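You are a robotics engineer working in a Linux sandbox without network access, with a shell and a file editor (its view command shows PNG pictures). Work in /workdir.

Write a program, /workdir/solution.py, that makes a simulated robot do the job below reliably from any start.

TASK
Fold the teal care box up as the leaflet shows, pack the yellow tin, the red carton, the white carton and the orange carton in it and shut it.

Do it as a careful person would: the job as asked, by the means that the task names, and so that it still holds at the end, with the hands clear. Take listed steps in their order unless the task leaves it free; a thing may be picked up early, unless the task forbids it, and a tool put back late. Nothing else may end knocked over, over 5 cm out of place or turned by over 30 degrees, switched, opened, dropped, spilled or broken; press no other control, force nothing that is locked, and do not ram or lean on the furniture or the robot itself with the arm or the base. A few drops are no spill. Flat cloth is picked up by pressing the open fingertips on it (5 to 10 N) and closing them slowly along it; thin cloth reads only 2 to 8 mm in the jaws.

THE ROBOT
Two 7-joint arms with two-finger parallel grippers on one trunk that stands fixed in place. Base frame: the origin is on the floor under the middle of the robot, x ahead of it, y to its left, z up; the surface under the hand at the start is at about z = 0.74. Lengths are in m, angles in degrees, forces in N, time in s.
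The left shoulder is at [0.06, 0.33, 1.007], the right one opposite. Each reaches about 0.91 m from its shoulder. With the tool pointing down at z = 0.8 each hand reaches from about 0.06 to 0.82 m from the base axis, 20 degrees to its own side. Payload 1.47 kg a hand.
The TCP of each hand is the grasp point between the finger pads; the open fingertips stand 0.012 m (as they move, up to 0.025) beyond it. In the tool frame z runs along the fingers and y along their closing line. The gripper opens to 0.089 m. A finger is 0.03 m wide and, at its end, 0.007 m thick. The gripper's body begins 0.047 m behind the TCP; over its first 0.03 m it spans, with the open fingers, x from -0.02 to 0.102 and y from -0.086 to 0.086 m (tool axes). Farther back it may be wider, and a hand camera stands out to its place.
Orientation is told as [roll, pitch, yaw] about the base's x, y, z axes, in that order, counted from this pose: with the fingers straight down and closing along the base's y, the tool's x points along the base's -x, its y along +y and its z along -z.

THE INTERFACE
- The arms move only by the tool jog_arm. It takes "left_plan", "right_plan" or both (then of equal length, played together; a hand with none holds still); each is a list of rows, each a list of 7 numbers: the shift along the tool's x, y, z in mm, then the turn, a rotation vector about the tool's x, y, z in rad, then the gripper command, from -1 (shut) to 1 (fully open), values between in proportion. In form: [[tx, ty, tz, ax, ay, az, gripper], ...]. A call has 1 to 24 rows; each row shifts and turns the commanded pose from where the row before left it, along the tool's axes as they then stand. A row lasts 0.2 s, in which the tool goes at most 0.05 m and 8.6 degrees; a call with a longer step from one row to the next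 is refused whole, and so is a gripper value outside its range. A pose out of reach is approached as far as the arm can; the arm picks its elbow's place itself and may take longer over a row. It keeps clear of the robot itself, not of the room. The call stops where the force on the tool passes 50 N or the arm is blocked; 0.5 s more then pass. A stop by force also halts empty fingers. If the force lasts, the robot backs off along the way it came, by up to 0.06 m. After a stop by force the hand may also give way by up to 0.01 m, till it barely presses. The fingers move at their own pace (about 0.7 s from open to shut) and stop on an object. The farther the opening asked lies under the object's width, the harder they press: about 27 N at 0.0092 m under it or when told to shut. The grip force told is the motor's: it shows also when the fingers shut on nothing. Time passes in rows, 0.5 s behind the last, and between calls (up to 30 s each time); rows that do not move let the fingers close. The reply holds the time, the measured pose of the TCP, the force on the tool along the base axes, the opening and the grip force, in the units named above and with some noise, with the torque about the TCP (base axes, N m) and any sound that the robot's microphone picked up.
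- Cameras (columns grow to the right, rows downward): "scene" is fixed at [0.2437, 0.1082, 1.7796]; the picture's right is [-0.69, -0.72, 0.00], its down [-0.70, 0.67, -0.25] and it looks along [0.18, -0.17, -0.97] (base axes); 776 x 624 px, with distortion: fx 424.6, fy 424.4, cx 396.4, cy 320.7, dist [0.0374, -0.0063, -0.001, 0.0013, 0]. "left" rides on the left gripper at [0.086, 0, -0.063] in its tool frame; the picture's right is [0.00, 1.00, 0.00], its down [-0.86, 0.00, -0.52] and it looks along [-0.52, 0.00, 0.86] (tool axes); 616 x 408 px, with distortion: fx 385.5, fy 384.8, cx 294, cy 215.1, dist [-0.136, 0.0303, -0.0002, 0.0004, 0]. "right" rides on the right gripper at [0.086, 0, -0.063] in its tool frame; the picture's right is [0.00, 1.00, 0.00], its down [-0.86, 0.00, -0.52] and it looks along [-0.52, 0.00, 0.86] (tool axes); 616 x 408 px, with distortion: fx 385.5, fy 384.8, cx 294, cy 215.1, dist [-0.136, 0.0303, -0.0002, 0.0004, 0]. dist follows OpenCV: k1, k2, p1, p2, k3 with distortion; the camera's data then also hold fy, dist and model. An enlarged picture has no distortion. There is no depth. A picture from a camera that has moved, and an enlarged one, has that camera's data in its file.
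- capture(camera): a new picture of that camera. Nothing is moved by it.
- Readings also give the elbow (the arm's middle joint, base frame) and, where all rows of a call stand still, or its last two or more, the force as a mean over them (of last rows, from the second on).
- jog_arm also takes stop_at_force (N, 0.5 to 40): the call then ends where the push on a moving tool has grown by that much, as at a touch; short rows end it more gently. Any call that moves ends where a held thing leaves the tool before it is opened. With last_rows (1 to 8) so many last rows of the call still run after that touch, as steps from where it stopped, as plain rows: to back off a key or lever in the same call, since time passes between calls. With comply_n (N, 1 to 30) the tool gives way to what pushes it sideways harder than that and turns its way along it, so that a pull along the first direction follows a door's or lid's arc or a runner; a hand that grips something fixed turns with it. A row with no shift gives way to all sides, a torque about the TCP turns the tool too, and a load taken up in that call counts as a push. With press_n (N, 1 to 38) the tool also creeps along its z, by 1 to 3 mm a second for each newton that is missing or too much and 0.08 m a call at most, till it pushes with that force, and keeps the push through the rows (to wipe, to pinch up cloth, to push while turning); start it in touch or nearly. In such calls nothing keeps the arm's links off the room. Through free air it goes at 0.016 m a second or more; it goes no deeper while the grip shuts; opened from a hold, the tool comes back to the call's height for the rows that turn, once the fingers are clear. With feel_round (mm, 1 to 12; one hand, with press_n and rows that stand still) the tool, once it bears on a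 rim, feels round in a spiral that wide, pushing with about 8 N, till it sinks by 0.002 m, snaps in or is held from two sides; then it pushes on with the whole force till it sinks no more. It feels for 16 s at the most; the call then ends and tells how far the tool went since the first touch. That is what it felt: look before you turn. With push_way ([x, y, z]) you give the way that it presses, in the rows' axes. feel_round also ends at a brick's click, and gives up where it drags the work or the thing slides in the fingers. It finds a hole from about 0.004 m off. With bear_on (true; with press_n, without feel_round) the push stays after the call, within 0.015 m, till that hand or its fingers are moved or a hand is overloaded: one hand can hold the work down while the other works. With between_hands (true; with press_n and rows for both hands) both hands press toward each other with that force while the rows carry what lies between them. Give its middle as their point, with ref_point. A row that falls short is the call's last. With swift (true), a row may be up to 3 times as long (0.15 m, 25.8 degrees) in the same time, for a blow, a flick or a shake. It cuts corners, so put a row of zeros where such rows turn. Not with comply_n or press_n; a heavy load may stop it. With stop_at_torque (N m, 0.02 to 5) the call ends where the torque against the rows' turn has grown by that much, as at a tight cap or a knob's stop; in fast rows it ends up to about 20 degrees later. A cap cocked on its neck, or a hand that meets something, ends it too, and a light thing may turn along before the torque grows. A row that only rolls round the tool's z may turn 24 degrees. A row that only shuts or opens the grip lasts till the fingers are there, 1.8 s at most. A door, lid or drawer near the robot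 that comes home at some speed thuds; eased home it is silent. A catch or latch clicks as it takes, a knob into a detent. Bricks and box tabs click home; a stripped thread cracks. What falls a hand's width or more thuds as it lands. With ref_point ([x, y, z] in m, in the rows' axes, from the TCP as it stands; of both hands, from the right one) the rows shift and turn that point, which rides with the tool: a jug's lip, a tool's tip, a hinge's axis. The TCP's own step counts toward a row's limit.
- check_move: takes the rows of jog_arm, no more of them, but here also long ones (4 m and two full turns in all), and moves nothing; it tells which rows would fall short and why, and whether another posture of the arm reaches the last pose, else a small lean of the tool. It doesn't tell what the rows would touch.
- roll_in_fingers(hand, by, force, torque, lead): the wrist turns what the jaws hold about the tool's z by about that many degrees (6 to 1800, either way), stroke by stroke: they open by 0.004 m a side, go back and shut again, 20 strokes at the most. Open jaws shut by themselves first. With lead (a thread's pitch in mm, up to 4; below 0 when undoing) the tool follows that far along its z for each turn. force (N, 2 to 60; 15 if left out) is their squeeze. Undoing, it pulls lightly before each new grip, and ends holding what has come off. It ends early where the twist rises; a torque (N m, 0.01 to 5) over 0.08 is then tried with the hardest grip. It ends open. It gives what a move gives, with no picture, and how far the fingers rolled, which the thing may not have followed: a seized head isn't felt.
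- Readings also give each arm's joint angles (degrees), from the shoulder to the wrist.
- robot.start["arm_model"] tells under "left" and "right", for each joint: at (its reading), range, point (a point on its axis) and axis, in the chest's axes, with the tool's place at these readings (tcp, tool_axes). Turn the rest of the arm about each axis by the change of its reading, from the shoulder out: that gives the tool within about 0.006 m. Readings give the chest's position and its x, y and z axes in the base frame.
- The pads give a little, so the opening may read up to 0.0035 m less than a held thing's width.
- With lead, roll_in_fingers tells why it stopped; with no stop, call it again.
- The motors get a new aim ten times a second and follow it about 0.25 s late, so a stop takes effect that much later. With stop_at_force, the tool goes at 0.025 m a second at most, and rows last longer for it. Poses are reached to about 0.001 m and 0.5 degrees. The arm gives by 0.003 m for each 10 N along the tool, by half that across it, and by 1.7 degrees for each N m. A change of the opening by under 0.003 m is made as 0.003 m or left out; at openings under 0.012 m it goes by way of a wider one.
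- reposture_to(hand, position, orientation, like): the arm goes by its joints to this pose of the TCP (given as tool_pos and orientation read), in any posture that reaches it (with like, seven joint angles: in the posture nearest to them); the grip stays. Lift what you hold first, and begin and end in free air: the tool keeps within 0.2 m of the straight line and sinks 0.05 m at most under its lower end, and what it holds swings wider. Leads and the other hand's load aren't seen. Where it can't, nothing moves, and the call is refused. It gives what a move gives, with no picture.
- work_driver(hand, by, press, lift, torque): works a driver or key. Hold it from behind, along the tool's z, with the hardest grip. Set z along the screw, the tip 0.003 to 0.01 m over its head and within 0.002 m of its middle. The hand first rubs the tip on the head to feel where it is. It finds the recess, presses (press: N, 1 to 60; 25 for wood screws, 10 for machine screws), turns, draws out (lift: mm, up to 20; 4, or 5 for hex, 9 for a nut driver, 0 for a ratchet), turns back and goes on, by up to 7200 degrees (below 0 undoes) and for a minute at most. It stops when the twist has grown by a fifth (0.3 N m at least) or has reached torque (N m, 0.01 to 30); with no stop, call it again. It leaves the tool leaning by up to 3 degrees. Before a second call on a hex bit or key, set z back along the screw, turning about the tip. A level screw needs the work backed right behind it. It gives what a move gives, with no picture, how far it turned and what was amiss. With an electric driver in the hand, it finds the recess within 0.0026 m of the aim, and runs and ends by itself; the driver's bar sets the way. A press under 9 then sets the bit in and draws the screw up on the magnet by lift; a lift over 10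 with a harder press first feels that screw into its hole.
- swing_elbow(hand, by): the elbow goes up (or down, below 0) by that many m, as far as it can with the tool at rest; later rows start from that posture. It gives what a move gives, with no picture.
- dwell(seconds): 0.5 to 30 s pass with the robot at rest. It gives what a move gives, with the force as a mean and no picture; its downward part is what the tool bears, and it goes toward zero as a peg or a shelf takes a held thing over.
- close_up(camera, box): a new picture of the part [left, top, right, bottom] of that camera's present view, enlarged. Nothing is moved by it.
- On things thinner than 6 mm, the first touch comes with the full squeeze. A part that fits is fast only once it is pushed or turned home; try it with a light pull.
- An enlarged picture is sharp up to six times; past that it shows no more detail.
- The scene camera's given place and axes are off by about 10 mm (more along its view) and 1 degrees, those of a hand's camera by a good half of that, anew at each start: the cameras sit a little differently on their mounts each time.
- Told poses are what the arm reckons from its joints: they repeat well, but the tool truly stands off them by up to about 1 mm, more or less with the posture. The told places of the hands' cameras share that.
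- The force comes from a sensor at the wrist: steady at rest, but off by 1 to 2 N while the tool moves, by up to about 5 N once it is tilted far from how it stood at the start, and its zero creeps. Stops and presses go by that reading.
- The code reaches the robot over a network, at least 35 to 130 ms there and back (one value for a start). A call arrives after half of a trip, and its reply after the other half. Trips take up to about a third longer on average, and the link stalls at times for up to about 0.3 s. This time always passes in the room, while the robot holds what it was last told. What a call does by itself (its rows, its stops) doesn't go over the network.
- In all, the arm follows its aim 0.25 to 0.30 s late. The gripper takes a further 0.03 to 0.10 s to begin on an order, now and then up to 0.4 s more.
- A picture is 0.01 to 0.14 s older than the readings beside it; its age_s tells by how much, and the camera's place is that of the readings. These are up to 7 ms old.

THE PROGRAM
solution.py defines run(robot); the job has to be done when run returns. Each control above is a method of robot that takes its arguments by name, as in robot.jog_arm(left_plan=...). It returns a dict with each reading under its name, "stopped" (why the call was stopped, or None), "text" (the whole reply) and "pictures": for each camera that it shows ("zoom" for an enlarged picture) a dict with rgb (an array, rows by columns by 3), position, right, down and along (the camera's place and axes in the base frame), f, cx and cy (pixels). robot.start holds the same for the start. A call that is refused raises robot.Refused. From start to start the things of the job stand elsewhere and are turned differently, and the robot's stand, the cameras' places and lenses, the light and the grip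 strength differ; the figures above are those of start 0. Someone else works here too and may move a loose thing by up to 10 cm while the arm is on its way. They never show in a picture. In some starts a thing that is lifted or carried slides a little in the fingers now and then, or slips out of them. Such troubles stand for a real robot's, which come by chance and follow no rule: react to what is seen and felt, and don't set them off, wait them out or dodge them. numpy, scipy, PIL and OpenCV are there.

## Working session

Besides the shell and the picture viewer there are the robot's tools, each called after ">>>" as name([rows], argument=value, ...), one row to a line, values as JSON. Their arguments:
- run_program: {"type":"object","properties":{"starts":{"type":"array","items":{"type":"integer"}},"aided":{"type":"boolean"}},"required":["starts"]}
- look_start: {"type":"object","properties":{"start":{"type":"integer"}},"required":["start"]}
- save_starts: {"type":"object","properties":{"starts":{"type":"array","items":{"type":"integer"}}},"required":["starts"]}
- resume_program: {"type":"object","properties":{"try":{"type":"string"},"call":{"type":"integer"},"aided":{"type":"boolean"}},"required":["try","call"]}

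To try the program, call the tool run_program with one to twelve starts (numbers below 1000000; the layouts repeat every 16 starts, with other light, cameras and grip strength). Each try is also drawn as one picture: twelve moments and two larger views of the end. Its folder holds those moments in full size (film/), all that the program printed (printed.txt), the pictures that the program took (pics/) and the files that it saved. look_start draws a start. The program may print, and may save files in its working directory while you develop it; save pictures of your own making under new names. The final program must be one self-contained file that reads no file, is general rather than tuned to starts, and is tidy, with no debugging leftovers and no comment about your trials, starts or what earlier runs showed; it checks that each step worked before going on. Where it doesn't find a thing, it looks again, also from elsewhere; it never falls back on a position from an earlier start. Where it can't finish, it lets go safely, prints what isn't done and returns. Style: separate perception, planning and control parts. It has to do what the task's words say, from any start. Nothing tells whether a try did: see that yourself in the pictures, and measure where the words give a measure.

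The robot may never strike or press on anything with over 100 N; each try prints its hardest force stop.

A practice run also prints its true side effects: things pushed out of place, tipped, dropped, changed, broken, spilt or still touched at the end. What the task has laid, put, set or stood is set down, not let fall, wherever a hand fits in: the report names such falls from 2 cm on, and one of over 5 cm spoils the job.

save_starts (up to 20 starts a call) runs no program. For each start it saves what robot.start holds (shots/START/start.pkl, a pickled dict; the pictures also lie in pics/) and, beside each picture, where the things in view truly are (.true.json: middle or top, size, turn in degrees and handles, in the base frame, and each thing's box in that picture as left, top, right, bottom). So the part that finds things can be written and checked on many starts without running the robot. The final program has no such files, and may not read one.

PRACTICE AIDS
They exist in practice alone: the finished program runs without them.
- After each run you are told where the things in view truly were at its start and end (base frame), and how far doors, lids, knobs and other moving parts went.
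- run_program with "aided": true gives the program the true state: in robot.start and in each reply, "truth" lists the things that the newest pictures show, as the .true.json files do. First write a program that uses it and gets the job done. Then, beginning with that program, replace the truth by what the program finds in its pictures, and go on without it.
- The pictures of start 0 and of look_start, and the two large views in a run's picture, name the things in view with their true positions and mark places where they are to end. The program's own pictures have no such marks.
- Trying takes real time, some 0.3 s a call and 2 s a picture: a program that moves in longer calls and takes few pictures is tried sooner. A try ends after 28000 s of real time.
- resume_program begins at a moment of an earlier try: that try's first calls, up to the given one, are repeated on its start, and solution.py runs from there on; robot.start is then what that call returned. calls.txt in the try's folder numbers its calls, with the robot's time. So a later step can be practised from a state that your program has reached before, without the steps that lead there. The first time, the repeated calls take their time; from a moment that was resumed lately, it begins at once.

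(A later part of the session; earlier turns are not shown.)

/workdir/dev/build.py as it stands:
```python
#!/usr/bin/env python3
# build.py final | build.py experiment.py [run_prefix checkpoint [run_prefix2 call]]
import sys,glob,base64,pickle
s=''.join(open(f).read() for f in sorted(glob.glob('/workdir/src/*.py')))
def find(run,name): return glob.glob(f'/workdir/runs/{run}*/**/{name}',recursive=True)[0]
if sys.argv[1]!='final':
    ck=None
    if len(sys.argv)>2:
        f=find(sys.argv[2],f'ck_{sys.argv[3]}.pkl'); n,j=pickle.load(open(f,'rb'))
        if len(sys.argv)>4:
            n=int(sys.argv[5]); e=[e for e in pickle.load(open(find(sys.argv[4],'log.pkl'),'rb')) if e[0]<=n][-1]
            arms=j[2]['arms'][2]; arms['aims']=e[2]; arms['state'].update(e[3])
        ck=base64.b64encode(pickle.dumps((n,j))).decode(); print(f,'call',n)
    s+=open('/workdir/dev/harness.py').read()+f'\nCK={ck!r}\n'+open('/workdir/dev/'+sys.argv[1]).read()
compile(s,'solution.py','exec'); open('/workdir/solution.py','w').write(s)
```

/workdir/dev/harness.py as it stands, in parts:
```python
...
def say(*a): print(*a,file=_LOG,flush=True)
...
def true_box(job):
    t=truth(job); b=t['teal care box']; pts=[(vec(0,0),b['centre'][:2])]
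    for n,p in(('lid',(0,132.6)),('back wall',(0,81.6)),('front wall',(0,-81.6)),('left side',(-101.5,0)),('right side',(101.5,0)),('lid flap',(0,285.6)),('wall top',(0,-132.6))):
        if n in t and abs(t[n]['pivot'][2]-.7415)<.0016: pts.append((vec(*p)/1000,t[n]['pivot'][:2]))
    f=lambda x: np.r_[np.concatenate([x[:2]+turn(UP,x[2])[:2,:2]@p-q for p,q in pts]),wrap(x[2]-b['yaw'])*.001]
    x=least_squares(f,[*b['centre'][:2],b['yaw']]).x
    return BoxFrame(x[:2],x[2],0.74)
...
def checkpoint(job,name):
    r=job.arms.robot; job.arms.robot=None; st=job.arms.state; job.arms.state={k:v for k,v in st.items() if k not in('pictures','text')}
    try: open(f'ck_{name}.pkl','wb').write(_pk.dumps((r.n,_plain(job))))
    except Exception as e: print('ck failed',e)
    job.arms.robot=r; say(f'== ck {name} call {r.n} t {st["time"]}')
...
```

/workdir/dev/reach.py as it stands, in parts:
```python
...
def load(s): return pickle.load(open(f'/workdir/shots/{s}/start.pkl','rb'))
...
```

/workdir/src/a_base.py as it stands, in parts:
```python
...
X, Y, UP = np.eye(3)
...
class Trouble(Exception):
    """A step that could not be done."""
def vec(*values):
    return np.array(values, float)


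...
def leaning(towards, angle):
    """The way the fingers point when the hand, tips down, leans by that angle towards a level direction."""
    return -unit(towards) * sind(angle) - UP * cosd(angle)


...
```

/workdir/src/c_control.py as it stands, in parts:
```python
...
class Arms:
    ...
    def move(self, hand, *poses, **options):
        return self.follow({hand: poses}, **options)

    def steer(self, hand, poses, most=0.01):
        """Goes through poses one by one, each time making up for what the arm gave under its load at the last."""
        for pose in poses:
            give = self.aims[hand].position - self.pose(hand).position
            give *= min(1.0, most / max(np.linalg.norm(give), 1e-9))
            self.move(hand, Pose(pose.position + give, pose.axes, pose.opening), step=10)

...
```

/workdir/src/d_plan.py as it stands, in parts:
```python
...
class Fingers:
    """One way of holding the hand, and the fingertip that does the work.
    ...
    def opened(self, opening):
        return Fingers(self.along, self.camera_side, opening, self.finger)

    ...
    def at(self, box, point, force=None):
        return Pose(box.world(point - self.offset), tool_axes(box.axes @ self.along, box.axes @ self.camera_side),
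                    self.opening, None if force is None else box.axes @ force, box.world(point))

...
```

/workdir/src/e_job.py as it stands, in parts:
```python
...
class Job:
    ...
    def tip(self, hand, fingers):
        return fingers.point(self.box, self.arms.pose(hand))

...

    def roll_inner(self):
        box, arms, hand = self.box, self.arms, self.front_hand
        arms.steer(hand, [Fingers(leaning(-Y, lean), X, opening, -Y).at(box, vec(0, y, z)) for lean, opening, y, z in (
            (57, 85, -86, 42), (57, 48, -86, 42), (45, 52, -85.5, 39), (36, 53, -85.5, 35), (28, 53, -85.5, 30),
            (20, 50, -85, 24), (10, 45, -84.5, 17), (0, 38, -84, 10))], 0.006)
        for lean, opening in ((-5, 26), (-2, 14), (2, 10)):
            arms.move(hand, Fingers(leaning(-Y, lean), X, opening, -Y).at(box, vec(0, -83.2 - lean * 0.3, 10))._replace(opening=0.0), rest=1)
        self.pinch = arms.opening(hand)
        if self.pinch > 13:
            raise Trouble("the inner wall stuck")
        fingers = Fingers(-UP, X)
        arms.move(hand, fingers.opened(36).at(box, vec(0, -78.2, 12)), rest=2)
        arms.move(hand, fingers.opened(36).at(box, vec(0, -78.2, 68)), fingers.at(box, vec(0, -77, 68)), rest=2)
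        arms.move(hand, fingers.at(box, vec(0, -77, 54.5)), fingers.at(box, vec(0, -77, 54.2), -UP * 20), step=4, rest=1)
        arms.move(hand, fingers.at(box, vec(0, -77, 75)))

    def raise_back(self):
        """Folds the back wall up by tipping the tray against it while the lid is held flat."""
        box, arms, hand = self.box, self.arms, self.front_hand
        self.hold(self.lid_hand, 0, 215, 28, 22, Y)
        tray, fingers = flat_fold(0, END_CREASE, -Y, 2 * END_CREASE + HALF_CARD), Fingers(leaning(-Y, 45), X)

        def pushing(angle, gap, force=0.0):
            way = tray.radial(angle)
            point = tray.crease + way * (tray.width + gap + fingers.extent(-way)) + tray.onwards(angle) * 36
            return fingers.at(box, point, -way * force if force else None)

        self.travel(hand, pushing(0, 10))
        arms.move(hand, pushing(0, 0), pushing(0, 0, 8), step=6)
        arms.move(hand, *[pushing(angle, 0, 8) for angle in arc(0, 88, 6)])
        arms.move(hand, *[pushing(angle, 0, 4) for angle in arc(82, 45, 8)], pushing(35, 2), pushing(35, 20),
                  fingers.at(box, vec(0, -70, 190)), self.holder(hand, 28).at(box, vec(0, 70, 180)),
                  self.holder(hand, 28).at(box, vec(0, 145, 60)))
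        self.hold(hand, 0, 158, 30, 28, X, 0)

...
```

>>> resume_program(try="053_start3", call=9, aided=true)

```text
start 3: the program ran to its end; ended at 147 s after 58 calls; force stops 0; side effects: care box is still touched; care box inner is still touched; picture: runs/054_start3/film.png
truly, at the start (base frame, m): teal care box middle [0.612, -0.19, 0.741], turned 3.0 degrees; yellow tin middle [0.72, 0.224, 0.75], turned 55.0 degrees; teal care box inside top [0.612, -0.188, 0.743], turned 3.0 degrees; red carton middle [0.524, 0.265, 0.75], turned 102.0 degrees; white carton middle [0.505, -0.397, 0.749], turned 117.0 degrees; orange carton middle [0.712, -0.453, 0.75], turned 111.0 degrees; teal care box left front ear middle [0.49, -0.304, 0.741], turned to -0.0 degrees (shut 90.0, open 0.0); teal care box inner wall middle [0.62, -0.354, 0.741], turned to -0.0 degrees (shut 90.0, open 0.0); teal care box wall top middle [0.619, -0.326, 0.741], turned to -0.0 degrees (shut 90.0, open 0.0); teal care box front wall middle [0.617, -0.297, 0.741], turned to -0.0 degrees (shut 90.0, open 0.0); teal care box left lid wing middle [0.485, 0.017, 0.741], turned to 0.0 degrees (shut 90.0, open 0.0); teal care box lid flap middle [0.597, 0.116, 0.741], turned to 0.0 degrees (shut 90.0, open 0.0); teal care box left side middle [0.485, -0.196, 0.741], turned to 0.0 degrees (shut 90.0, open 0.0); teal care box lid middle [0.602, 0.019, 0.741], turned to 0.0 degrees (shut 90.0, open 0.0); teal care box left back ear middle [0.48, -0.09, 0.741], turned to 0.0 degrees (shut 90.0, open 0.0); teal care box right front ear middle [0.744, -0.291, 0.741], turned to -0.0 degrees (shut 90.0, open 0.0)
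truly, at the end (base frame, m): teal care box middle [0.575, -0.102, 0.741], turned 2.0 degrees; yellow tin middle [0.72, 0.224, 0.75], turned 55.0 degrees; teal care box inside top [0.575, -0.101, 0.743], turned 2.0 degrees; red carton middle [0.524, 0.265, 0.75], turned 102.0 degrees; white carton middle [0.505, -0.397, 0.749], turned 117.0 degrees; orange carton middle [0.712, -0.453, 0.75], turned 111.0 degrees; teal care box inner wall middle [0.578, -0.197, 0.801], turned to 70.4 degrees (shut 90.0, open 0.0); teal care box back wall middle [0.572, 0.005, 0.742], turned to 0.5 degrees (shut 90.0, open 0.0); teal care box wall top middle [0.578, -0.217, 0.784], turned to 26.4 degrees (shut 90.0, open 0.0); teal care box left back ear middle [0.498, -0.027, 0.769], turned to 91.7 degrees (shut 90.0, open 0.0); teal care box right back ear middle [0.648, -0.022, 0.769], turned to 89.9 degrees (shut 90.0, open 0.0); teal care box front wall middle [0.578, -0.2, 0.761], turned to 50.3 degrees (shut 90.0, open 0.0); teal care box left front ear middle [0.503, -0.186, 0.769], turned to 84.2 degrees (shut 90.0, open 0.0); teal care box right front ear middle [0.652, -0.182, 0.769], turned to 83.5 degrees (shut 90.0, open 0.0); teal care box left side middle [0.472, -0.105, 0.767], turned to 86.3 degrees (shut 90.0, open 0.0); teal care box right side middle [0.678, -0.099, 0.767], turned to 85.4 degrees (shut 90.0, open 0.0)
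truly, parts that move: teal care box left front ear turns from 90 (shut) to 0 (open) degrees: -0 at the start, -78.8 to 146.8 on the way, 84.2 at the end; teal care box inner wall turns from 90 (shut) to 0 (open) degrees: -0 at the start, -0 to 134.4 on the way, 70.4 at the end; teal care box wall top turns from 90 (shut) to 0 (open) degrees: -0 at the start, -0 to 56.9 on the way, 26.4 at the end; teal care box front wall turns from 90 (shut) to 0 (open) degrees: -0 at the start, -0.2 to 91.3 on the way, 50.3 at the end; teal care box left lid wing turns from 90 (shut) to 0 (open) degrees: 0 at the start, 0 to 0.6 on the way, 0.6 at the end; teal care box lid flap turns from 90 (shut) to 0 (open) degrees: 0 at the start, 0 to 0.3 on the way, 0.3 at the end; teal care box left side turns from 90 (shut) to 0 (open) degrees: 0 at the start, 0 to 162.2 on the way, 86.3 at the end; teal care box lid turns from 90 (shut) to 0 (open) degrees: 0 at the start, -0.4 to 0 on the way, -0.4 at the end
```

```bash
cd /workdir; dev/l | cut -c1-170
```

```text
/workdir/runs/054_start3
10 29s meet_edge<prise |F [114.1 -9.8 7.6] F[0.2 -0.0 0.2] w89 | d[0 0] 0
11 30s meet_edge<prise |F [114.3 -9.3 2.5] F[0.0 0.6 2.9] w89 |
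12 31s meet_edge<prise |F [107.5 -9.1 2.6] F[9.3 -0.5 4.8] w89 |
13 34s prise<stand_up |F [92.2 -10.3 36.2] F[12.1 -0.5 4.9] w89 | rs=41 d[-2 -1] -1
14 37s stand_up |F [52.3 -9.2 45.1] F[3.4 0.3 2.0] w89 | rs=95
15 38s stand_up |F [103.5 -10.2 63.3] F[0.0 0.0 -0.2] w89 | rs=46
16 41s press_over |F [68.8 -9.0 23.7] F[10.7 0.2 23.4] w0 | rbe=-28 rfe=-28 rs=148 d[0 0] -1
17 42s press_over |F [64.2 -9.0 14.2] F[6.6 -0.2 32.0] w0 | rbe=-79 rfe=-79 rs=162
18 44s press_over |F [134.7 -10.2 60.1] F[0.2 -0.0 0.7] w0 | rbe=-38 rfe=-38 rs=85
angle 164.9117841562898
19 47s stand_up |F [-117.0 -9.9 2.1] F[0.1 0.1 0.3] w89 |
20 50s stand_up |F [-52.7 -10.4 50.6] F[-3.2 -0.8 2.0] w89 | ls=99
21 52s stand_up |F [-102.9 -9.7 64.4] F[0.0 0.1 0.0] w89 | ls=48
22 55s press_over |F [-65.9 -9.9 21.1] F[-16.6 -2.7 29.8] w0 | lbe=-40 lfe=-41 ls=152 d[2 1] -1
23 56s press_over |F [-62.7 -9.8 14.1] F[-16.3 -2.9 39.6] w0 | lbe=-79 lfe=-79 ls=162 d[3 1] -1
24 58s press_over |F [-134.6 -10.0 61.2] F[-0.0 -0.3 0.0] w0 | lbe=-39 lfe=-39 ls=86
angle 165.45048575330523
== ck sides call 24 t 57.8
26 64s fold_ear |F [-94.3 -52.1 20.3] F[0.5 -0.4 0.3] w34 | lfe=147 ls=81 d[0 0] 0
27 65s fold_ear |F [-99.9 -112.7 15.8] F[0.0 0.0 -0.1] w40 | lfe=78
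28 71s fold_ear |F [90.4 -68.7 19.7] F[-0.3 -0.4 0.1] w58 | rfe=121 rs=82
29 72s fold_ear |F [94.3 -52.2 19.7] F[-0.1 -0.6 0.1] w33 | rfe=148
30 74s fold_ear |F [99.7 -112.7 15.6] F[0.0 0.0 0.0] w40 | rfe=75
31 76s hold |F [-0.5 -37.9 13.1] F[-0.3 -0.5 0.1] w0 |
32 78s hold |F [-0.1 -37.8 8.2] F[-1.5 0.4 25.3] w0 |
33 83s fold_ear |L [-90.3 75.0 20.0] F[0.4 0.9 0.5] w62 | lbe=113
34 86s fold_ear |L [-96.4 50.7 19.7] F[0.9 0.4 0.8] w22 | lbe=158 ls=84
35 87s fold_ear |L [-99.1 47.1 20.9] F[3.0 1.4 0.3] w9 | lbe=172 ls=89
36 89s fold_ear |L [-99.7 106.3 16.9] F[0.7 -0.1 0.0] w40 | lbe=92 ls=82
9.1
37 95s fold_ear |L [92.1 63.6 20.2] F[0.8 0.7 -0.1] w55 | rbe=125 rs=79
38 96s fold_ear |L [96.5 50.2 20.2] F[0.8 1.1 -0.1] w21 | rbe=158 rs=85
39 97s fold_ear |L [99.0 47.6 20.3] F[-1.5 2.7 0.9] w9 | rbe=172 rs=89
40 100s fold_ear |L [99.5 103.4 17.1] F[0.7 0.3 0.1] w41 | rbe=90 rs=81
8.7
41 102s hold |L [0.9 55.7 13.9] F[0.9 0.2 0.3] w0 |
42 104s hold |L [0.1 56.2 8.9] F[-1.1 0.6 29.4] w0 |
== ck ears call 42 t 104.2
43 109s meet_edge<prise |F [0.5 -150.5 7.7] F[-0.0 -0.1 0.1] w88 |
44 110s meet_edge<prise |F [-0.5 -150.0 2.7] F[-0.6 0.0 3.1] w89 |
45 112s meet_edge<prise |F [-0.5 -143.7 2.6] F[-1.4 -9.5 2.4] w89 |
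46 114s prise<crease_roll |F [-1.0 -104.5 50.0] F[0.2 -6.1 12.0] w89 | iw=68 wt=11 d[0 1] 0
47 116s crease_roll |F [0.2 -152.3 13.3] F[-0.2 0.1 0.0] w88 | iw=33 wt=4
48 119s crease_roll |F [-0.2 -86.5 16.0] F[0.2 -1.7 3.5] w51 | iw=134 wt=13
49 121s crease_roll |F [-0.5 -129.0 66.6] F[0.0 0.0 0.1] w88 | iw=67 wt=4
== ck creased call 49 t 120.8
50 123s raise_front |F [-0.2 -115.2 25.7] F[-0.0 -0.2 -0.2] w88 | d[0 0] 0
51 124s raise_front |F [0.9 -101.9 24.4] F[-2.0 -9.0 3.8] w89 |
52 126s raise_front |F [-0.1 -51.2 66.7] F[-0.1 -2.6 0.8] w89 | fw=79 lfe=87 ls=79 rfe=87 rs=77 d[1 1] 1
== ck front call 52 t 126.5
53 128s steer<roll_inner |F [-0.4 -62.6 77.8] F[-1.2 -2.9 -0.6] w86 | fw=84 lfe=88 rfe=88 d[1 0] 1
54 129s steer<roll_inner |F [0.0 -71.9 63.2] F[-1.1 -2.2 0.3] w48 | fw=86
55 130s steer<roll_inner |F [0.2 -67.7 57.0] F[0.9 -1.9 -0.5] w52 | fw=84 iw=70
56 131s steer<roll_inner |F [0.2 -63.6 50.6] F[-0.4 -1.9 1.5] w52 | fw=86 iw=80 wt=5
57 132s steer<roll_inner |F [0.4 -59.8 45.7] F[-0.4 0.0 5.5] w53 | fw=91 iw=85 lfe=91 rfe=96
58 134s steer<roll_inner |F [0.8 -59.2 42.7] F[-8.4 -0.2 21.5] w54 | iw=90 lfe=94 rs=80 wt=7
59 135s steer<roll_inner |F [1.9 -60.7 26.2] F[-3.9 -0.3 15.6] w49 | iw=113 lfe=90 ls=83 rfe=90 rs=83 wt=15
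60 136s steer<roll_inner |F [2.2 -61.6 21.7] F[-7.0 0.5 24.8] w48 | wt=23
61 138s roll_inner |F [2.1 -66.5 18.8] F[-5.3 -1.7 16.9] w39 | iw=116 lfe=91 ls=86 rfe=91 rs=86 wt=33
62 139s roll_inner |F [2.3 -74.7 14.9] F[2.0 -1.9 5.9] w18 | iw=122 lfe=90 ls=87 rfe=90 rs=87 wt=44
63 141s roll_inner |F [2.2 -78.3 12.7] F[3.3 -0.5 2.4] w10 | wt=57
64 142s roll_inner |F [0.0 -77.1 12.6] F[-0.6 2.3 0.3] w37 | fw=89 iw=114 wt=43
65 144s roll_inner |F [0.4 -76.9 68.4] F[-0.1 -0.7 0.4] w0 | fw=51 iw=77 lfe=84 rfe=83 rs=85 wt=28
66 146s roll_inner |F [0.6 -74.5 53.2] F[1.1 2.8 19.2] w0 | iw=92 lfe=88 ls=90 rfe=88 rs=90 wt=30
67 147s roll_inner |F [-0.1 -77.4 74.6] F[-0.0 -0.3 0.2] w0 | iw=71 lfe=84 ls=86 rfe=84 rs=86 wt=26
pinch 9.700000000000001 clicks 0
== ck seated call 67 t 147.1
```

```bash
cd /workdir; python3 - <<'E'
s=open('src/e_job.py').read()
a=s.index("    def roll_inner(self"); b=s.index("    def raise_back(self")
s=s[:a]+'''    def roll_inner(self):
        box, arms, hand = self.box, self.arms, self.front_hand
        arms.steer(hand, [Fingers(leaning(-Y, lean), X, opening, -Y).at(box, vec(0, y, z)) for lean, opening, y, z in (
            (57, 85, -87, 42), (52, 54, -87, 41), (36, 56, -87.5, 35), (28, 55, -88, 31),
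            (20, 51, -87.5, 27), (12, 46, -86.5, 23), (5, 39, -85.5, 19), (0, 31, -85, 16))], 0.006)
        for opening in (18, 10):
            arms.move(hand, Fingers(-UP, X, opening, -Y).at(box, vec(0, -83.4, 16))._replace(opening=0.0), rest=1)
        self.pinch = arms.opening(hand)
        if self.pinch > 13:
            raise Trouble("the inner wall stuck")
        fingers = Fingers(-UP, X)
        for press in (12, 24):
            arms.move(hand, fingers.at(box, vec(0, -78.2, 14 - press / 4), -UP * press), step=4, rest=1)
        here = self.tip(hand, fingers)
        arms.move(hand, fingers.at(box, here), fingers.opened(36).at(box, here), rest=2)
        arms.move(hand, fingers.opened(36).at(box, vec(0, -78.2, 68)), fingers.at(box, vec(0, -77, 68)), rest=2)
        arms.move(hand, fingers.at(box, vec(0, -77, 54.5)), fingers.at(box, vec(0, -77, 54.2), -UP * 20), step=4, rest=1)
        arms.move(hand, fingers.at(box, vec(0, -77, 75)))

'''+s[b:]
open('src/e_job.py','w').write(s)
E
cat > dev/x14.py <<'E'
def experiment(job):
    a=job.arms; F,L=job.front_hand,job.lid_hand
    job.roll_inner(); say('pinch',job.pinch,'clicks',a.clicks)
    job.box=B=true_box(job); checkpoint(job,'seated')
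E
python3 dev/build.py x14.py 054 front
```

```text
/workdir/runs/054_start3/ck_front.pkl call 52
```

>>> resume_program(try="054_start3", call=52, aided=true)

```text
start 3: the program ran to its end; ended at 140 s after 10 calls; force stops 0; side effects: care box is still touched; care box front is still touched; care box inner is still touched; picture: runs/055_start3/film.png
truly, at the start (base frame, m): teal care box middle [0.612, -0.19, 0.741], turned 3.0 degrees; yellow tin middle [0.72, 0.224, 0.75], turned 55.0 degrees; teal care box inside top [0.612, -0.188, 0.743], turned 3.0 degrees; red carton middle [0.524, 0.265, 0.75], turned 102.0 degrees; white carton middle [0.505, -0.397, 0.749], turned 117.0 degrees; orange carton middle [0.712, -0.453, 0.75], turned 111.0 degrees; teal care box left front ear middle [0.49, -0.304, 0.741], turned to -0.0 degrees (shut 90.0, open 0.0); teal care box inner wall middle [0.62, -0.354, 0.741], turned to -0.0 degrees (shut 90.0, open 0.0); teal care box wall top middle [0.619, -0.326, 0.741], turned to -0.0 degrees (shut 90.0, open 0.0); teal care box front wall middle [0.617, -0.297, 0.741], turned to -0.0 degrees (shut 90.0, open 0.0); teal care box left lid wing middle [0.485, 0.017, 0.741], turned to 0.0 degrees (shut 90.0, open 0.0); teal care box lid flap middle [0.597, 0.116, 0.741], turned to 0.0 degrees (shut 90.0, open 0.0); teal care box left side middle [0.485, -0.196, 0.741], turned to 0.0 degrees (shut 90.0, open 0.0); teal care box lid middle [0.602, 0.019, 0.741], turned to 0.0 degrees (shut 90.0, open 0.0); teal care box left back ear middle [0.48, -0.09, 0.741], turned to 0.0 degrees (shut 90.0, open 0.0); teal care box right front ear middle [0.744, -0.291, 0.741], turned to -0.0 degrees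 (shut 90.0, open 0.0)
truly, at the end (base frame, m): teal care box middle [0.575, -0.102, 0.741], turned 2.0 degrees; yellow tin middle [0.72, 0.224, 0.75], turned 55.0 degrees; teal care box inside top [0.575, -0.101, 0.743], turned 2.0 degrees; red carton middle [0.524, 0.265, 0.75], turned 102.0 degrees; white carton middle [0.505, -0.397, 0.749], turned 117.0 degrees; orange carton middle [0.712, -0.453, 0.75], turned 111.0 degrees; teal care box wall top middle [0.577, -0.182, 0.796], turned to 31.7 degrees (shut 90.0, open 0.0); teal care box inner wall middle [0.577, -0.168, 0.777], turned to 118.1 degrees (shut 90.0, open 0.0); teal care box front wall middle [0.577, -0.184, 0.767], turned to 89.6 degrees (shut 90.0, open 0.0); teal care box back wall middle [0.572, 0.005, 0.742], turned to 0.4 degrees (shut 90.0, open 0.0); teal care box right back ear middle [0.647, -0.022, 0.769], turned to 90.0 degrees (shut 90.0, open 0.0); teal care box left back ear middle [0.498, -0.027, 0.769], turned to 91.7 degrees (shut 90.0, open 0.0); teal care box right front ear middle [0.651, -0.179, 0.769], turned to 89.5 degrees (shut 90.0, open 0.0); teal care box left front ear middle [0.503, -0.183, 0.769], turned to 89.5 degrees (shut 90.0, open 0.0); teal care box right side middle [0.678, -0.099, 0.767], turned to 85.7 degrees (shut 90.0, open 0.0); teal care box left side middle [0.471, -0.106, 0.767], turned to 85.6 degrees (shut 90.0, open 0.0)
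truly, parts that move: teal care box left front ear turns from 90 (shut) to 0 (open) degrees: -0 at the start, -78.8 to 146.8 on the way, 89.5 at the end; teal care box inner wall turns from 90 (shut) to 0 (open) degrees: -0 at the start, -0 to 134.4 on the way, 118.1 at the end; teal care box wall top turns from 90 (shut) to 0 (open) degrees: -0 at the start, -0 to 31.7 on the way, 31.7 at the end; teal care box front wall turns from 90 (shut) to 0 (open) degrees: -0 at the start, -0.2 to 90.7 on the way, 89.6 at the end; teal care box left lid wing turns from 90 (shut) to 0 (open) degrees: 0 at the start, 0 to 0.6 on the way, 0.6 at the end; teal care box lid flap turns from 90 (shut) to 0 (open) degrees: 0 at the start, 0 to 0 on the way, 0 at the end; teal care box left side turns from 90 (shut) to 0 (open) degrees: 0 at the start, 0 to 162.2 on the way, 85.6 at the end; teal care box lid turns from 90 (shut) to 0 (open) degrees: 0 at the start, -0.4 to 0 on the way, -0.4 at the end
```

```bash
cd /workdir; dev/l | cut -c1-170
```

```text
/workdir/runs/055_start3
53 128s steer<roll_inner |F [-0.1 -63.3 77.1] F[-1.7 -2.7 -1.1] w86 | fw=83 iw=68 lbe=92 lfe=88 ls=79 rbe=90 rfe=88 rs=77 wt=4 d[1 0] 1
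54 129s steer<roll_inner |F [0.2 -70.3 64.3] F[-0.7 -2.7 0.4] w54 |
55 130s steer<roll_inner |F [-0.2 -64.6 50.3] F[-0.6 -1.7 0.0] w55 | iw=83 wt=6
56 131s steer<roll_inner |F [0.0 -61.2 47.0] F[-1.6 0.1 4.7] w56 | fw=86 iw=86 rfe=94
57 133s steer<roll_inner |F [0.8 -57.7 42.5] F[-3.7 5.8 13.2] w53 | fw=90 iw=92 lfe=92 rfe=100 rs=80
58 134s steer<roll_inner |F [1.0 -58.4 40.8] F[-9.5 4.6 26.0] w50 | iw=98 rs=82
59 136s steer<roll_inner |F [1.6 -62.4 30.3] F[-9.8 1.8 23.3] w42 | iw=108 lfe=90 ls=82 rfe=90 rs=84 wt=16
60 137s steer<roll_inner |F [1.5 -64.0 27.1] F[-8.0 2.6 24.9] w39 | iw=111 wt=20
61 138s roll_inner |F [1.9 -67.9 24.7] F[-3.1 4.1 11.4] w32 | iw=116 ls=85 wt=26
62 140s roll_inner |F [1.9 -70.6 23.3] F[-1.2 6.5 9.4] w26 | iw=118 rs=86 wt=32
Traceback (most recent call last):
  File "solution.py", line 716, in run
    try: experiment(job)
         ~~~~~~~~~~^^^^^
  File "solution.py", line 723, in experiment
    job.roll_inner(); say('pinch',job.pinch,'clicks',a.clicks)
    ~~~~~~~~~~~~~~^^
  File "solution.py", line 583, in roll_inner
    raise Trouble("the inner wall stuck")
<run_path>.Trouble: the inner wall stuck
```

```bash
cd /workdir; cat > dev/x14.py <<'E'
def experiment(job):
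    a=job.arms; F,L=job.front_hand,job.lid_hand; box=job.box
    a.steer(F, [Fingers(leaning(-Y, lean), X, opening, -Y).at(box, vec(0, y, z)) for lean, opening, y, z in (
            (57, 85, -86, 42), (57, 48, -86, 41), (45, 50, -86, 38), (36, 52, -86.5, 35), (29, 53, -86.5, 31), (22, 51, -86, 26),
            (14, 47, -85.5, 19), (5, 41, -85, 11), (-3, 33, -84, 8))], 0.006)
    for lean, opening in ((-6, 24), (-3, 17), (0,11), (3, 10)):
        a.move(F, Fingers(leaning(-Y, lean), X, opening, -Y).at(box, vec(0, -83.4 - lean * 0.5, 9))._replace(opening=0.0), rest=1)
    if a.opening(F)<13:
        fingers = Fingers(-UP, X)
        a.move(F, fingers.at(box, vec(0, -78.2, 6), -UP * 12), step=4, rest=1)
        here = job.tip(F, fingers)
        a.move(F, fingers.at(box, here), fingers.opened(36).at(box, here), rest=2)
        a.move(F, fingers.opened(36).at(box, vec(0, -78.2, 68)), fingers.at(box, vec(0, -77, 68)), rest=2)
        a.move(F, fingers.at(box, vec(0, -77, 54.5)), fingers.at(box, vec(0, -77, 54.2), -UP * 20), step=4, rest=1)
E
python3 dev/build.py x14.py 040 front
```

```text
/workdir/runs/040_start3/ck_front.pkl call 48
```

>>> resume_program(try="040_start3", call=48, aided=true)

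```text
start 3: the program ran to its end; ended at 141 s after 17 calls; force stops 0; side effects: care box is still touched; care box front is still touched; care box inner is still touched; picture: runs/056_start3/film.png
truly, at the start (base frame, m): teal care box middle [0.612, -0.19, 0.741], turned 3.0 degrees; yellow tin middle [0.72, 0.224, 0.75], turned 55.0 degrees; teal care box inside top [0.612, -0.188, 0.743], turned 3.0 degrees; red carton middle [0.524, 0.265, 0.75], turned 102.0 degrees; white carton middle [0.505, -0.397, 0.749], turned 117.0 degrees; orange carton middle [0.712, -0.453, 0.75], turned 111.0 degrees; teal care box left front ear middle [0.49, -0.304, 0.741], turned to -0.0 degrees (shut 90.0, open 0.0); teal care box inner wall middle [0.62, -0.354, 0.741], turned to -0.0 degrees (shut 90.0, open 0.0); teal care box wall top middle [0.619, -0.326, 0.741], turned to -0.0 degrees (shut 90.0, open 0.0); teal care box front wall middle [0.617, -0.297, 0.741], turned to -0.0 degrees (shut 90.0, open 0.0); teal care box left lid wing middle [0.485, 0.017, 0.741], turned to 0.0 degrees (shut 90.0, open 0.0); teal care box lid flap middle [0.597, 0.116, 0.741], turned to 0.0 degrees (shut 90.0, open 0.0); teal care box left side middle [0.485, -0.196, 0.741], turned to 0.0 degrees (shut 90.0, open 0.0); teal care box lid middle [0.602, 0.019, 0.741], turned to 0.0 degrees (shut 90.0, open 0.0); teal care box left back ear middle [0.48, -0.09, 0.741], turned to 0.0 degrees (shut 90.0, open 0.0); teal care box right front ear middle [0.744, -0.291, 0.741], turned to -0.0 degrees (shut 90.0, open 0.0)
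truly, at the end (base frame, m): teal care box middle [0.584, -0.143, 0.743], turned 1.0 degrees; yellow tin middle [0.72, 0.224, 0.75], turned 55.0 degrees; teal care box inside top [0.584, -0.141, 0.745], turned 1.0 degrees; red carton middle [0.524, 0.265, 0.75], turned 102.0 degrees; white carton middle [0.505, -0.397, 0.749], turned 117.0 degrees; orange carton middle [0.712, -0.453, 0.75], turned 111.0 degrees; teal care box inner wall middle [0.586, -0.213, 0.773], turned to 92.0 degrees (shut 90.0, open 0.0); teal care box front wall middle [0.586, -0.225, 0.771], turned to 88.9 degrees (shut 90.0, open 0.0); teal care box wall top middle [0.586, -0.221, 0.797], turned to 77.2 degrees (shut 90.0, open 0.0); teal care box back wall middle [0.582, -0.036, 0.741], turned to 1.4 degrees (shut 90.0, open 0.0); teal care box left back ear middle [0.509, -0.066, 0.767], turned to 89.8 degrees (shut 90.0, open 0.0); teal care box right front ear middle [0.659, -0.219, 0.771], turned to 89.5 degrees (shut 90.0, open 0.0); teal care box right back ear middle [0.656, -0.065, 0.767], turned to 93.4 degrees (shut 90.0, open 0.0); teal care box left side middle [0.482, -0.145, 0.769], turned to 89.0 degrees (shut 90.0, open 0.0); teal care box right side middle [0.686, -0.14, 0.769], turned to 89.0 degrees (shut 90.0, open 0.0); teal care box lid middle [0.58, 0.066, 0.742], turned to -0.1 degrees (shut 90.0, open 0.0)
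truly, parts that move: teal care box left front ear turns from 90 (shut) to 0 (open) degrees: -0 at the start, -28.2 to 127.7 on the way, 89.5 at the end; teal care box inner wall turns from 90 (shut) to 0 (open) degrees: -0 at the start, -0 to 92 on the way, 92 at the end; teal care box wall top turns from 90 (shut) to 0 (open) degrees: -0 at the start, -0 to 134.7 on the way, 77.2 at the end; teal care box front wall turns from 90 (shut) to 0 (open) degrees: -0 at the start, -0.1 to 91.7 on the way, 88.9 at the end; teal care box left lid wing turns from 90 (shut) to 0 (open) degrees: 0 at the start, 0 to 0.3 on the way, 0.3 at the end; teal care box lid flap turns from 90 (shut) to 0 (open) degrees: 0 at the start, 0 to 0.3 on the way, 0.3 at the end; teal care box left side turns from 90 (shut) to 0 (open) degrees: 0 at the start, 0 to 147.6 on the way, 89 at the end; teal care box lid turns from 90 (shut) to 0 (open) degrees: 0 at the start, -0.4 to 0 on the way, -0.1 at the end
```

```bash
cd /workdir; dev/l | cut -c1-170
```

```text
/workdir/runs/056_start3
49 119s steer |F [0.1 -62.8 77.1] F[1.1 -4.1 -1.2] w86 | fw=83 iw=7 lbe=90 lfe=98 ls=69 rbe=94 rfe=98 rs=68 wt=53 d[1 1] 0
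50 120s steer |F [-0.3 -70.9 63.1] F[-0.5 -2.9 1.2] w48 | fw=86 ls=72 rs=71 wt=46
51 122s steer |F [-0.1 -67.3 55.2] F[-0.6 -1.6 1.7] w48 | lfe=102 ls=75 rfe=103 rs=74 wt=58
52 123s steer |F [0.5 -65.1 51.6] F[0.1 -1.0 3.2] w53 | fw=88 iw=10 lfe=108 ls=78 rfe=109 rs=77 wt=64
53 124s steer |F [0.7 -61.4 45.9] F[-1.4 0.5 7.0] w54 | fw=92 iw=13 lfe=116 ls=83 rfe=117 rs=83 wt=69
54 125s steer |F [0.4 -63.4 36.7] F[0.3 0.3 7.3] w52 | fw=90 iw=15 lfe=103 ls=90 rfe=111 rs=92 wt=85
55 126s steer |F [1.0 -57.6 37.4] F[-9.3 2.7 27.5] w54 | iw=20 lfe=94 ls=88 wt=82
56 128s steer! |F [-0.1 -65.3 9.7] F[0.1 0.9 1.2] w42 | fw=88 iw=41 lfe=90 ls=90 rfe=90 rs=90 wt=97 d[1 -3] 0
   ! ['stopped in row 2 (right hand): the held thing left the tool; the commanded pose is now the measured one']
57 130s steer |L [1.2 55.0 9.0] F[0.6 0.6 30.5] w0 |
58 131s steer! |F [-0.0 -66.7 7.3] F[0.6 0.8 -0.2] w41 | iw=43 d[1 -4] 0
   ! ['stopped in row 1 (right hand): the held thing left the tool; the commanded pose is now the measured one']
59 132s steer |L [0.9 54.9 9.1] F[0.4 0.4 31.2] w0 |
60 133s steer |F [-0.1 -66.5 7.8] F[1.9 -1.7 -1.0] w42 |
61 135s steer |F [-0.3 -73.7 7.3] F[2.4 -6.7 0.3] w29 | iw=61 d[1 -3] 0 tilt1
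62 136s  |F [-0.2 -72.9 9.5] F[-2.3 -8.9 5.1] w30 | bw=2 fw=90 d[1 -3] 0 tilt2
63 138s  |F [-0.1 -73.8 9.9] F[0.0 -3.4 0.6] w26 | iw=70 wt=91
64 139s  |F [-0.2 -75.1 8.7] F[1.0 2.4 -2.5] w23 | fw=89 iw=78 wt=86 d[1 -3] 0 tilt1
65 141s  |F [-0.1 -77.4 8.8] F[1.0 3.2 -2.5] w18 | iw=92 wt=77
```

```bash
cd /workdir; python3 - <<'E'
import pickle,numpy as np
for run in('054','055','056'):
  L=pickle.load(open(f'runs/{run}_start3/log.pkl','rb'))
  for e in L:
    n=e[0]; r=e[3]
    if n>=55: print(run,n,r['right_grip_force'],r['right_gripper_width'],r['right_orientation'],r['right_ft_torque'])
E
grep -rho "about [0-9]* N at[^.]*\." shots/*/ 2>/dev/null | sort | uniq -c | head; python3 - <<'E'
import pickle
s=pickle.load(open('/workdir/shots/5/start.pkl','rb'))
print(s.keys()); print(s['text'][:1500])
E
```

```text
054 55 0.6 0.0524 [-45.1, -0.2, -178.5] [-0.08, -0.08, -0.01]
054 56 0.9 0.0524 [-36.4, -0.2, -178.4] [-0.04, 0.0, 0.02]
054 57 2.1 0.0532 [-28.8, 0.4, -178.3] [0.18, 0.05, -0.01]
054 58 7.9 0.054 [-21.6, 0.2, -177.8] [0.72, 0.16, 0.19]
054 59 11.0 0.0492 [-10.4, 0.3, -178.3] [0.19, 0.06, -0.02]
054 60 18.2 0.0481 [-0.5, 0.6, -178.3] [-0.07, 0.18, -0.11]
054 61 14.5 0.0388 [3.7, 0.5, -178.3] [0.5, 0.21, -0.02]
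054 62 18.2 0.0181 [1.5, 0.4, -178.3] [0.28, -0.01, 0.01]
054 63 21.3 0.0097 [-1.3, 0.3, -178.3] [-0.44, -0.15, 0.0]
054 64 0.8 0.0372 [-0.1, 0.0, -178.4] [0.06, 0.05, 0.02]
054 65 17.5 0.0 [-0.2, 0.1, -178.6] [0.04, 0.05, 0.0]
054 66 16.5 0.0 [-0.3, 0.2, -178.4] [0.18, 0.08, -0.02]
054 67 17.5 0.0 [-0.2, -0.3, -178.4] [0.04, 0.01, 0.0]
055 55 0.6 0.0553 [-36.3, -0.1, -178.5] [0.02, 0.0, -0.02]
055 56 1.9 0.0557 [-28.7, 0.1, -178.4] [0.16, 0.01, 0.02]
055 57 7.4 0.0532 [-21.5, 0.2, -177.9] [0.51, 0.15, 0.02]
055 58 11.8 0.0503 [-14.0, 0.5, -177.6] [0.75, 0.36, 0.22]
055 59 12.1 0.0424 [-6.5, 0.2, -178.0] [0.45, 0.31, 0.07]
055 60 20.6 0.0391 [-1.3, 0.2, -178.1] [0.25, 0.37, 0.06]
055 61 18.5 0.0315 [-0.6, 0.3, -178.2] [0.08, 0.07, -0.14]
055 62 20.0 0.026 [-0.5, 0.5, -178.3] [0.09, 0.0, -0.22]
056 55 13.2 0.0536 [-15.4, 0.4, -178.2] [0.61, 0.29, 0.08]
056 56 1.2 0.0424 [-5.3, 0.1, -178.7] [0.0, 0.03, -0.01]
056 57 4.8 0.0428 [-4.9, 0.1, -178.7] [-0.07, -0.01, 0.0]
056 58 1.5 0.0412 [-5.1, 0.0, -178.8] [0.02, 0.03, -0.04]
056 59 2.4 0.0416 [-5.0, 0.1, -178.8] [0.01, 0.0, -0.03]
056 60 2.5 0.0416 [-5.0, 0.1, -178.8] [-0.01, -0.03, -0.02]
056 61 1.2 0.0293 [2.8, 0.0, -178.9] [0.27, 0.09, 0.01]
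056 62 22.3 0.0296 [5.1, 0.2, -178.8] [0.8, 0.47, 0.12]
056 63 20.2 0.026 [2.6, 0.1, -178.8] [0.37, -0.21, -0.13]
056 64 18.8 0.0228 [-0.1, 0.1, -178.6] [0.09, -0.18, -0.06]
056 65 18.6 0.0184 [-3.3, 0.2, -178.6] [0.07, -0.21, -0.16]
dict_keys(['stopped', 'text', 'time', 'left_tool_pos', 'left_orientation', 'left_ft_force', 'left_ft_torque', 'left_gripper_width', 'left_grip_force', 'left_joint angles', 'left_elbow', 'right_tool_pos', 'right_orientation', 'right_ft_force', 'right_ft_torque', 'right_gripper_width', 'right_grip_force', 'right_joint angles', 'right_elbow', 'chest position', 'chest axes', 'pictures', 'arm_model'])
time: 0.0
left_tool_pos: [0.3678, 0.1334, 1.0775]
left_orientation: [0.0, 0.0, 0.1]
left_ft_force: [0.0, 0.0, 0.0]
left_ft_torque: [0.0, 0.0, 0.0]
left_gripper_width: 0.0888
left_grip_force: 0.1
left_joint angles: [61.2, -24.2, -22.7, 120.3, -9.2, 82.4, -138.4]
left_elbow: [0.0411, 0.4061, 1.2941]
right_tool_pos: [0.5769, -0.2497, 0.9999]
right_orientation: [0.0, 0.0, 0.0]
right_ft_force: [0.0, 0.0, 0.0]
right_ft_torque: [0.0, 0.0, 0.0]
right_gripper_width: 0.0888
right_grip_force: 0.0
right_joint angles: [-57.3, 38.5, 87.3, 98.1, -38.9, 82.0, -144.4]
right_elbow: [0.2041, -0.4569, 1.2349]
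chest position: [-0.0001, -0.0001, 1.007]
chest axes: [[1.0, 0.0004, 0.0], [-0.0004, 1.0, 0.0], [0.0, 0.0, 1.0]]
```

```bash
cd /workdir; cat > dev/x14.py <<'E'
def experiment(job):
    a=job.arms; F,L=job.front_hand,job.lid_hand; box=job.box
    P=lambda lean,opening,y,z,push=0: Fingers(leaning(-Y, lean), X, opening, -Y).at(box, vec(0, y, z),-UP*push if push else None)
    def inner(lean,opening,y,z,push):
        p=P(lean,opening,y,z,push); return p._replace(point=p.point+box.axes@Y*opening/1000)
    a.move(F,P(57, 85, -87, 42), P(52, 54, -87, 41), P(36, 57, -87.5, 35),step=15)
    for k in ((28,56,-88,32,5),(20,55,-87.5,29,14),(12,53,-86.5,24,16),(4,49,-85.5,17,16),(-2,44,-84.5,11,16)):
        a.move(F,inner(*k),step=8)
    for k in ((-4,32,-83,10,18),(-3,20,-83,9,18),(0,10,-83.2,7,20)):
        a.move(F,inner(*k)._replace(opening=0.0),step=8,rest=1)
    if a.opening(F)<13:
        fingers = Fingers(-UP, X)
        a.move(F, fingers.at(box, vec(0, -78.2, 5), -UP * 26), step=4, rest=1)
        here = job.tip(F, fingers)
        a.move(F, fingers.at(box, here), fingers.opened(36).at(box, here), rest=2)
        a.move(F, fingers.opened(36).at(box, vec(0, -78.2, 68)), fingers.at(box, vec(0, -77, 68)), rest=2)
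        a.move(F, fingers.at(box, vec(0, -77, 54.5)), fingers.at(box, vec(0, -77, 54.2), -UP * 20), step=4, rest=1)
E
python3 dev/build.py x14.py 054 front
```

```text
/workdir/runs/054_start3/ck_front.pkl call 52
```

>>> resume_program(try="054_start3", call=52, aided=true)

```text
start 3: the program ran to its end; ended at 140 s after 11 calls; force stops 0; side effects: care box is still touched; care box front is still touched; care box inner is still touched; care box roll is still touched; picture: runs/057_start3/film.png
truly, at the start (base frame, m): teal care box middle [0.612, -0.19, 0.741], turned 3.0 degrees; yellow tin middle [0.72, 0.224, 0.75], turned 55.0 degrees; teal care box inside top [0.612, -0.188, 0.743], turned 3.0 degrees; red carton middle [0.524, 0.265, 0.75], turned 102.0 degrees; white carton middle [0.505, -0.397, 0.749], turned 117.0 degrees; orange carton middle [0.712, -0.453, 0.75], turned 111.0 degrees; teal care box left front ear middle [0.49, -0.304, 0.741], turned to -0.0 degrees (shut 90.0, open 0.0); teal care box inner wall middle [0.62, -0.354, 0.741], turned to -0.0 degrees (shut 90.0, open 0.0); teal care box wall top middle [0.619, -0.326, 0.741], turned to -0.0 degrees (shut 90.0, open 0.0); teal care box front wall middle [0.617, -0.297, 0.741], turned to -0.0 degrees (shut 90.0, open 0.0); teal care box left lid wing middle [0.485, 0.017, 0.741], turned to 0.0 degrees (shut 90.0, open 0.0); teal care box lid flap middle [0.597, 0.116, 0.741], turned to 0.0 degrees (shut 90.0, open 0.0); teal care box left side middle [0.485, -0.196, 0.741], turned to 0.0 degrees (shut 90.0, open 0.0); teal care box lid middle [0.602, 0.019, 0.741], turned to 0.0 degrees (shut 90.0, open 0.0); teal care box left back ear middle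 [0.48, -0.09, 0.741], turned to 0.0 degrees (shut 90.0, open 0.0); teal care box right front ear middle [0.744, -0.291, 0.741], turned to -0.0 degrees (shut 90.0, open 0.0)
truly, at the end (base frame, m): teal care box middle [0.575, -0.095, 0.741], turned 2.0 degrees; yellow tin middle [0.72, 0.224, 0.75], turned 55.0 degrees; teal care box inside top [0.575, -0.093, 0.743], turned 2.0 degrees; red carton middle [0.524, 0.27, 0.75], turned 99.0 degrees; white carton middle [0.505, -0.397, 0.749], turned 117.0 degrees; orange carton middle [0.712, -0.453, 0.75], turned 111.0 degrees; teal care box front wall middle [0.578, -0.189, 0.764], turned to 59.5 degrees (shut 90.0, open 0.0); teal care box wall top middle [0.578, -0.204, 0.789], turned to 2.9 degrees (shut 90.0, open 0.0); teal care box inner wall middle [0.577, -0.181, 0.799], turned to 99.5 degrees (shut 90.0, open 0.0); teal care box back wall middle [0.571, 0.013, 0.742], turned to 0.3 degrees (shut 90.0, open 0.0); teal care box left front ear middle [0.499, -0.18, 0.772], turned to 81.3 degrees (shut 90.0, open 0.0); teal care box right back ear middle [0.651, -0.014, 0.773], turned to 89.8 degrees (shut 90.0, open 0.0); teal care box left back ear middle [0.494, -0.02, 0.772], turned to 91.5 degrees (shut 90.0, open 0.0); teal care box right front ear middle [0.656, -0.175, 0.773], turned to 80.6 degrees (shut 90.0, open 0.0); teal care box right side middle [0.682, -0.091, 0.766], turned to 77.3 degrees (shut 90.0, open 0.0); teal care box left side middle [0.468, -0.098, 0.767], turned to 78.5 degrees (shut 90.0, open 0.0)
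truly, parts that move: teal care box left front ear turns from 90 (shut) to 0 (open) degrees: -0 at the start, -0 to 87.1 on the way, 81.3 at the end; teal care box inner wall turns from 90 (shut) to 0 (open) degrees: -0 at the start, -0 to 99.5 on the way, 99.5 at the end; teal care box wall top turns from 90 (shut) to 0 (open) degrees: -0 at the start, -0 to 4.8 on the way, 2.9 at the end; teal care box front wall turns from 90 (shut) to 0 (open) degrees: -0 at the start, -0 to 80.1 on the way, 59.5 at the end; teal care box left lid wing turns from 90 (shut) to 0 (open) degrees: 0 at the start, 0 to 0 on the way, 0 at the end; teal care box lid flap turns from 90 (shut) to 0 (open) degrees: 0 at the start, 0 to 0 on the way, 0 at the end; teal care box left side turns from 90 (shut) to 0 (open) degrees: 0 at the start, 0 to 78.9 on the way, 78.5 at the end; teal care box lid turns from 90 (shut) to 0 (open) degrees: 0 at the start, 0 to 0 on the way, 0 at the end
```

```bash
cd /workdir; dev/l | cut -c1-170
```

```text
/workdir/runs/057_start3
53 129s  |F [0.9 -64.9 52.6] F[-0.8 -2.5 1.0] w58 | fw=80 iw=77 lbe=92 lfe=87 ls=79 rbe=90 rfe=87 rs=77 wt=5 d[1 0] 1
54 130s ! |F [-0.8 -64.4 43.5] F[-0.1 -1.5 -0.4] w56 | fw=64 iw=69 lfe=83 rfe=82 d[0 7] 1 tilt1
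   ! ['stopped in row 2 (right hand): the held thing left the tool; the commanded pose is now the measured one']
55 132s  |L [0.5 56.1 9.0] F[-2.6 7.5 33.4] w0 | fw=65 d[1 7] 1
56 132s  |F [-0.4 -63.8 41.8] F[0.4 -2.6 -0.2] w56 |
57 134s  |F [-3.6 -62.4 28.2] F[-0.1 -1.3 0.0] w55 | fw=64 iw=68
58 134s  |F [-4.5 -62.8 18.3] F[-0.7 -1.9 0.0] w53 | fw=68 rfe=83
59 136s  |F [-3.7 -62.9 9.1] F[1.5 -1.6 1.9] w49 | fw=73 iw=77 lfe=85 rfe=85
60 136s  |F [-3.8 -64.7 4.0] F[-3.8 -2.7 9.0] w46 | fw=77 iw=82 rfe=86
61 137s  |F [-3.8 -73.0 1.4] F[0.7 -5.4 5.7] w46 | fw=72 iw=93 rfe=84 wt=2
62 138s  |F [-3.7 -76.9 -0.1] F[2.5 -3.7 3.0] w46 | fw=66 iw=97 lfe=83 rfe=83
63 140s  |F [-3.6 -80.0 -1.8] F[1.9 -2.3 5.8] w46 | fw=60 iw=100 lfe=81 rfe=81 wt=3
```

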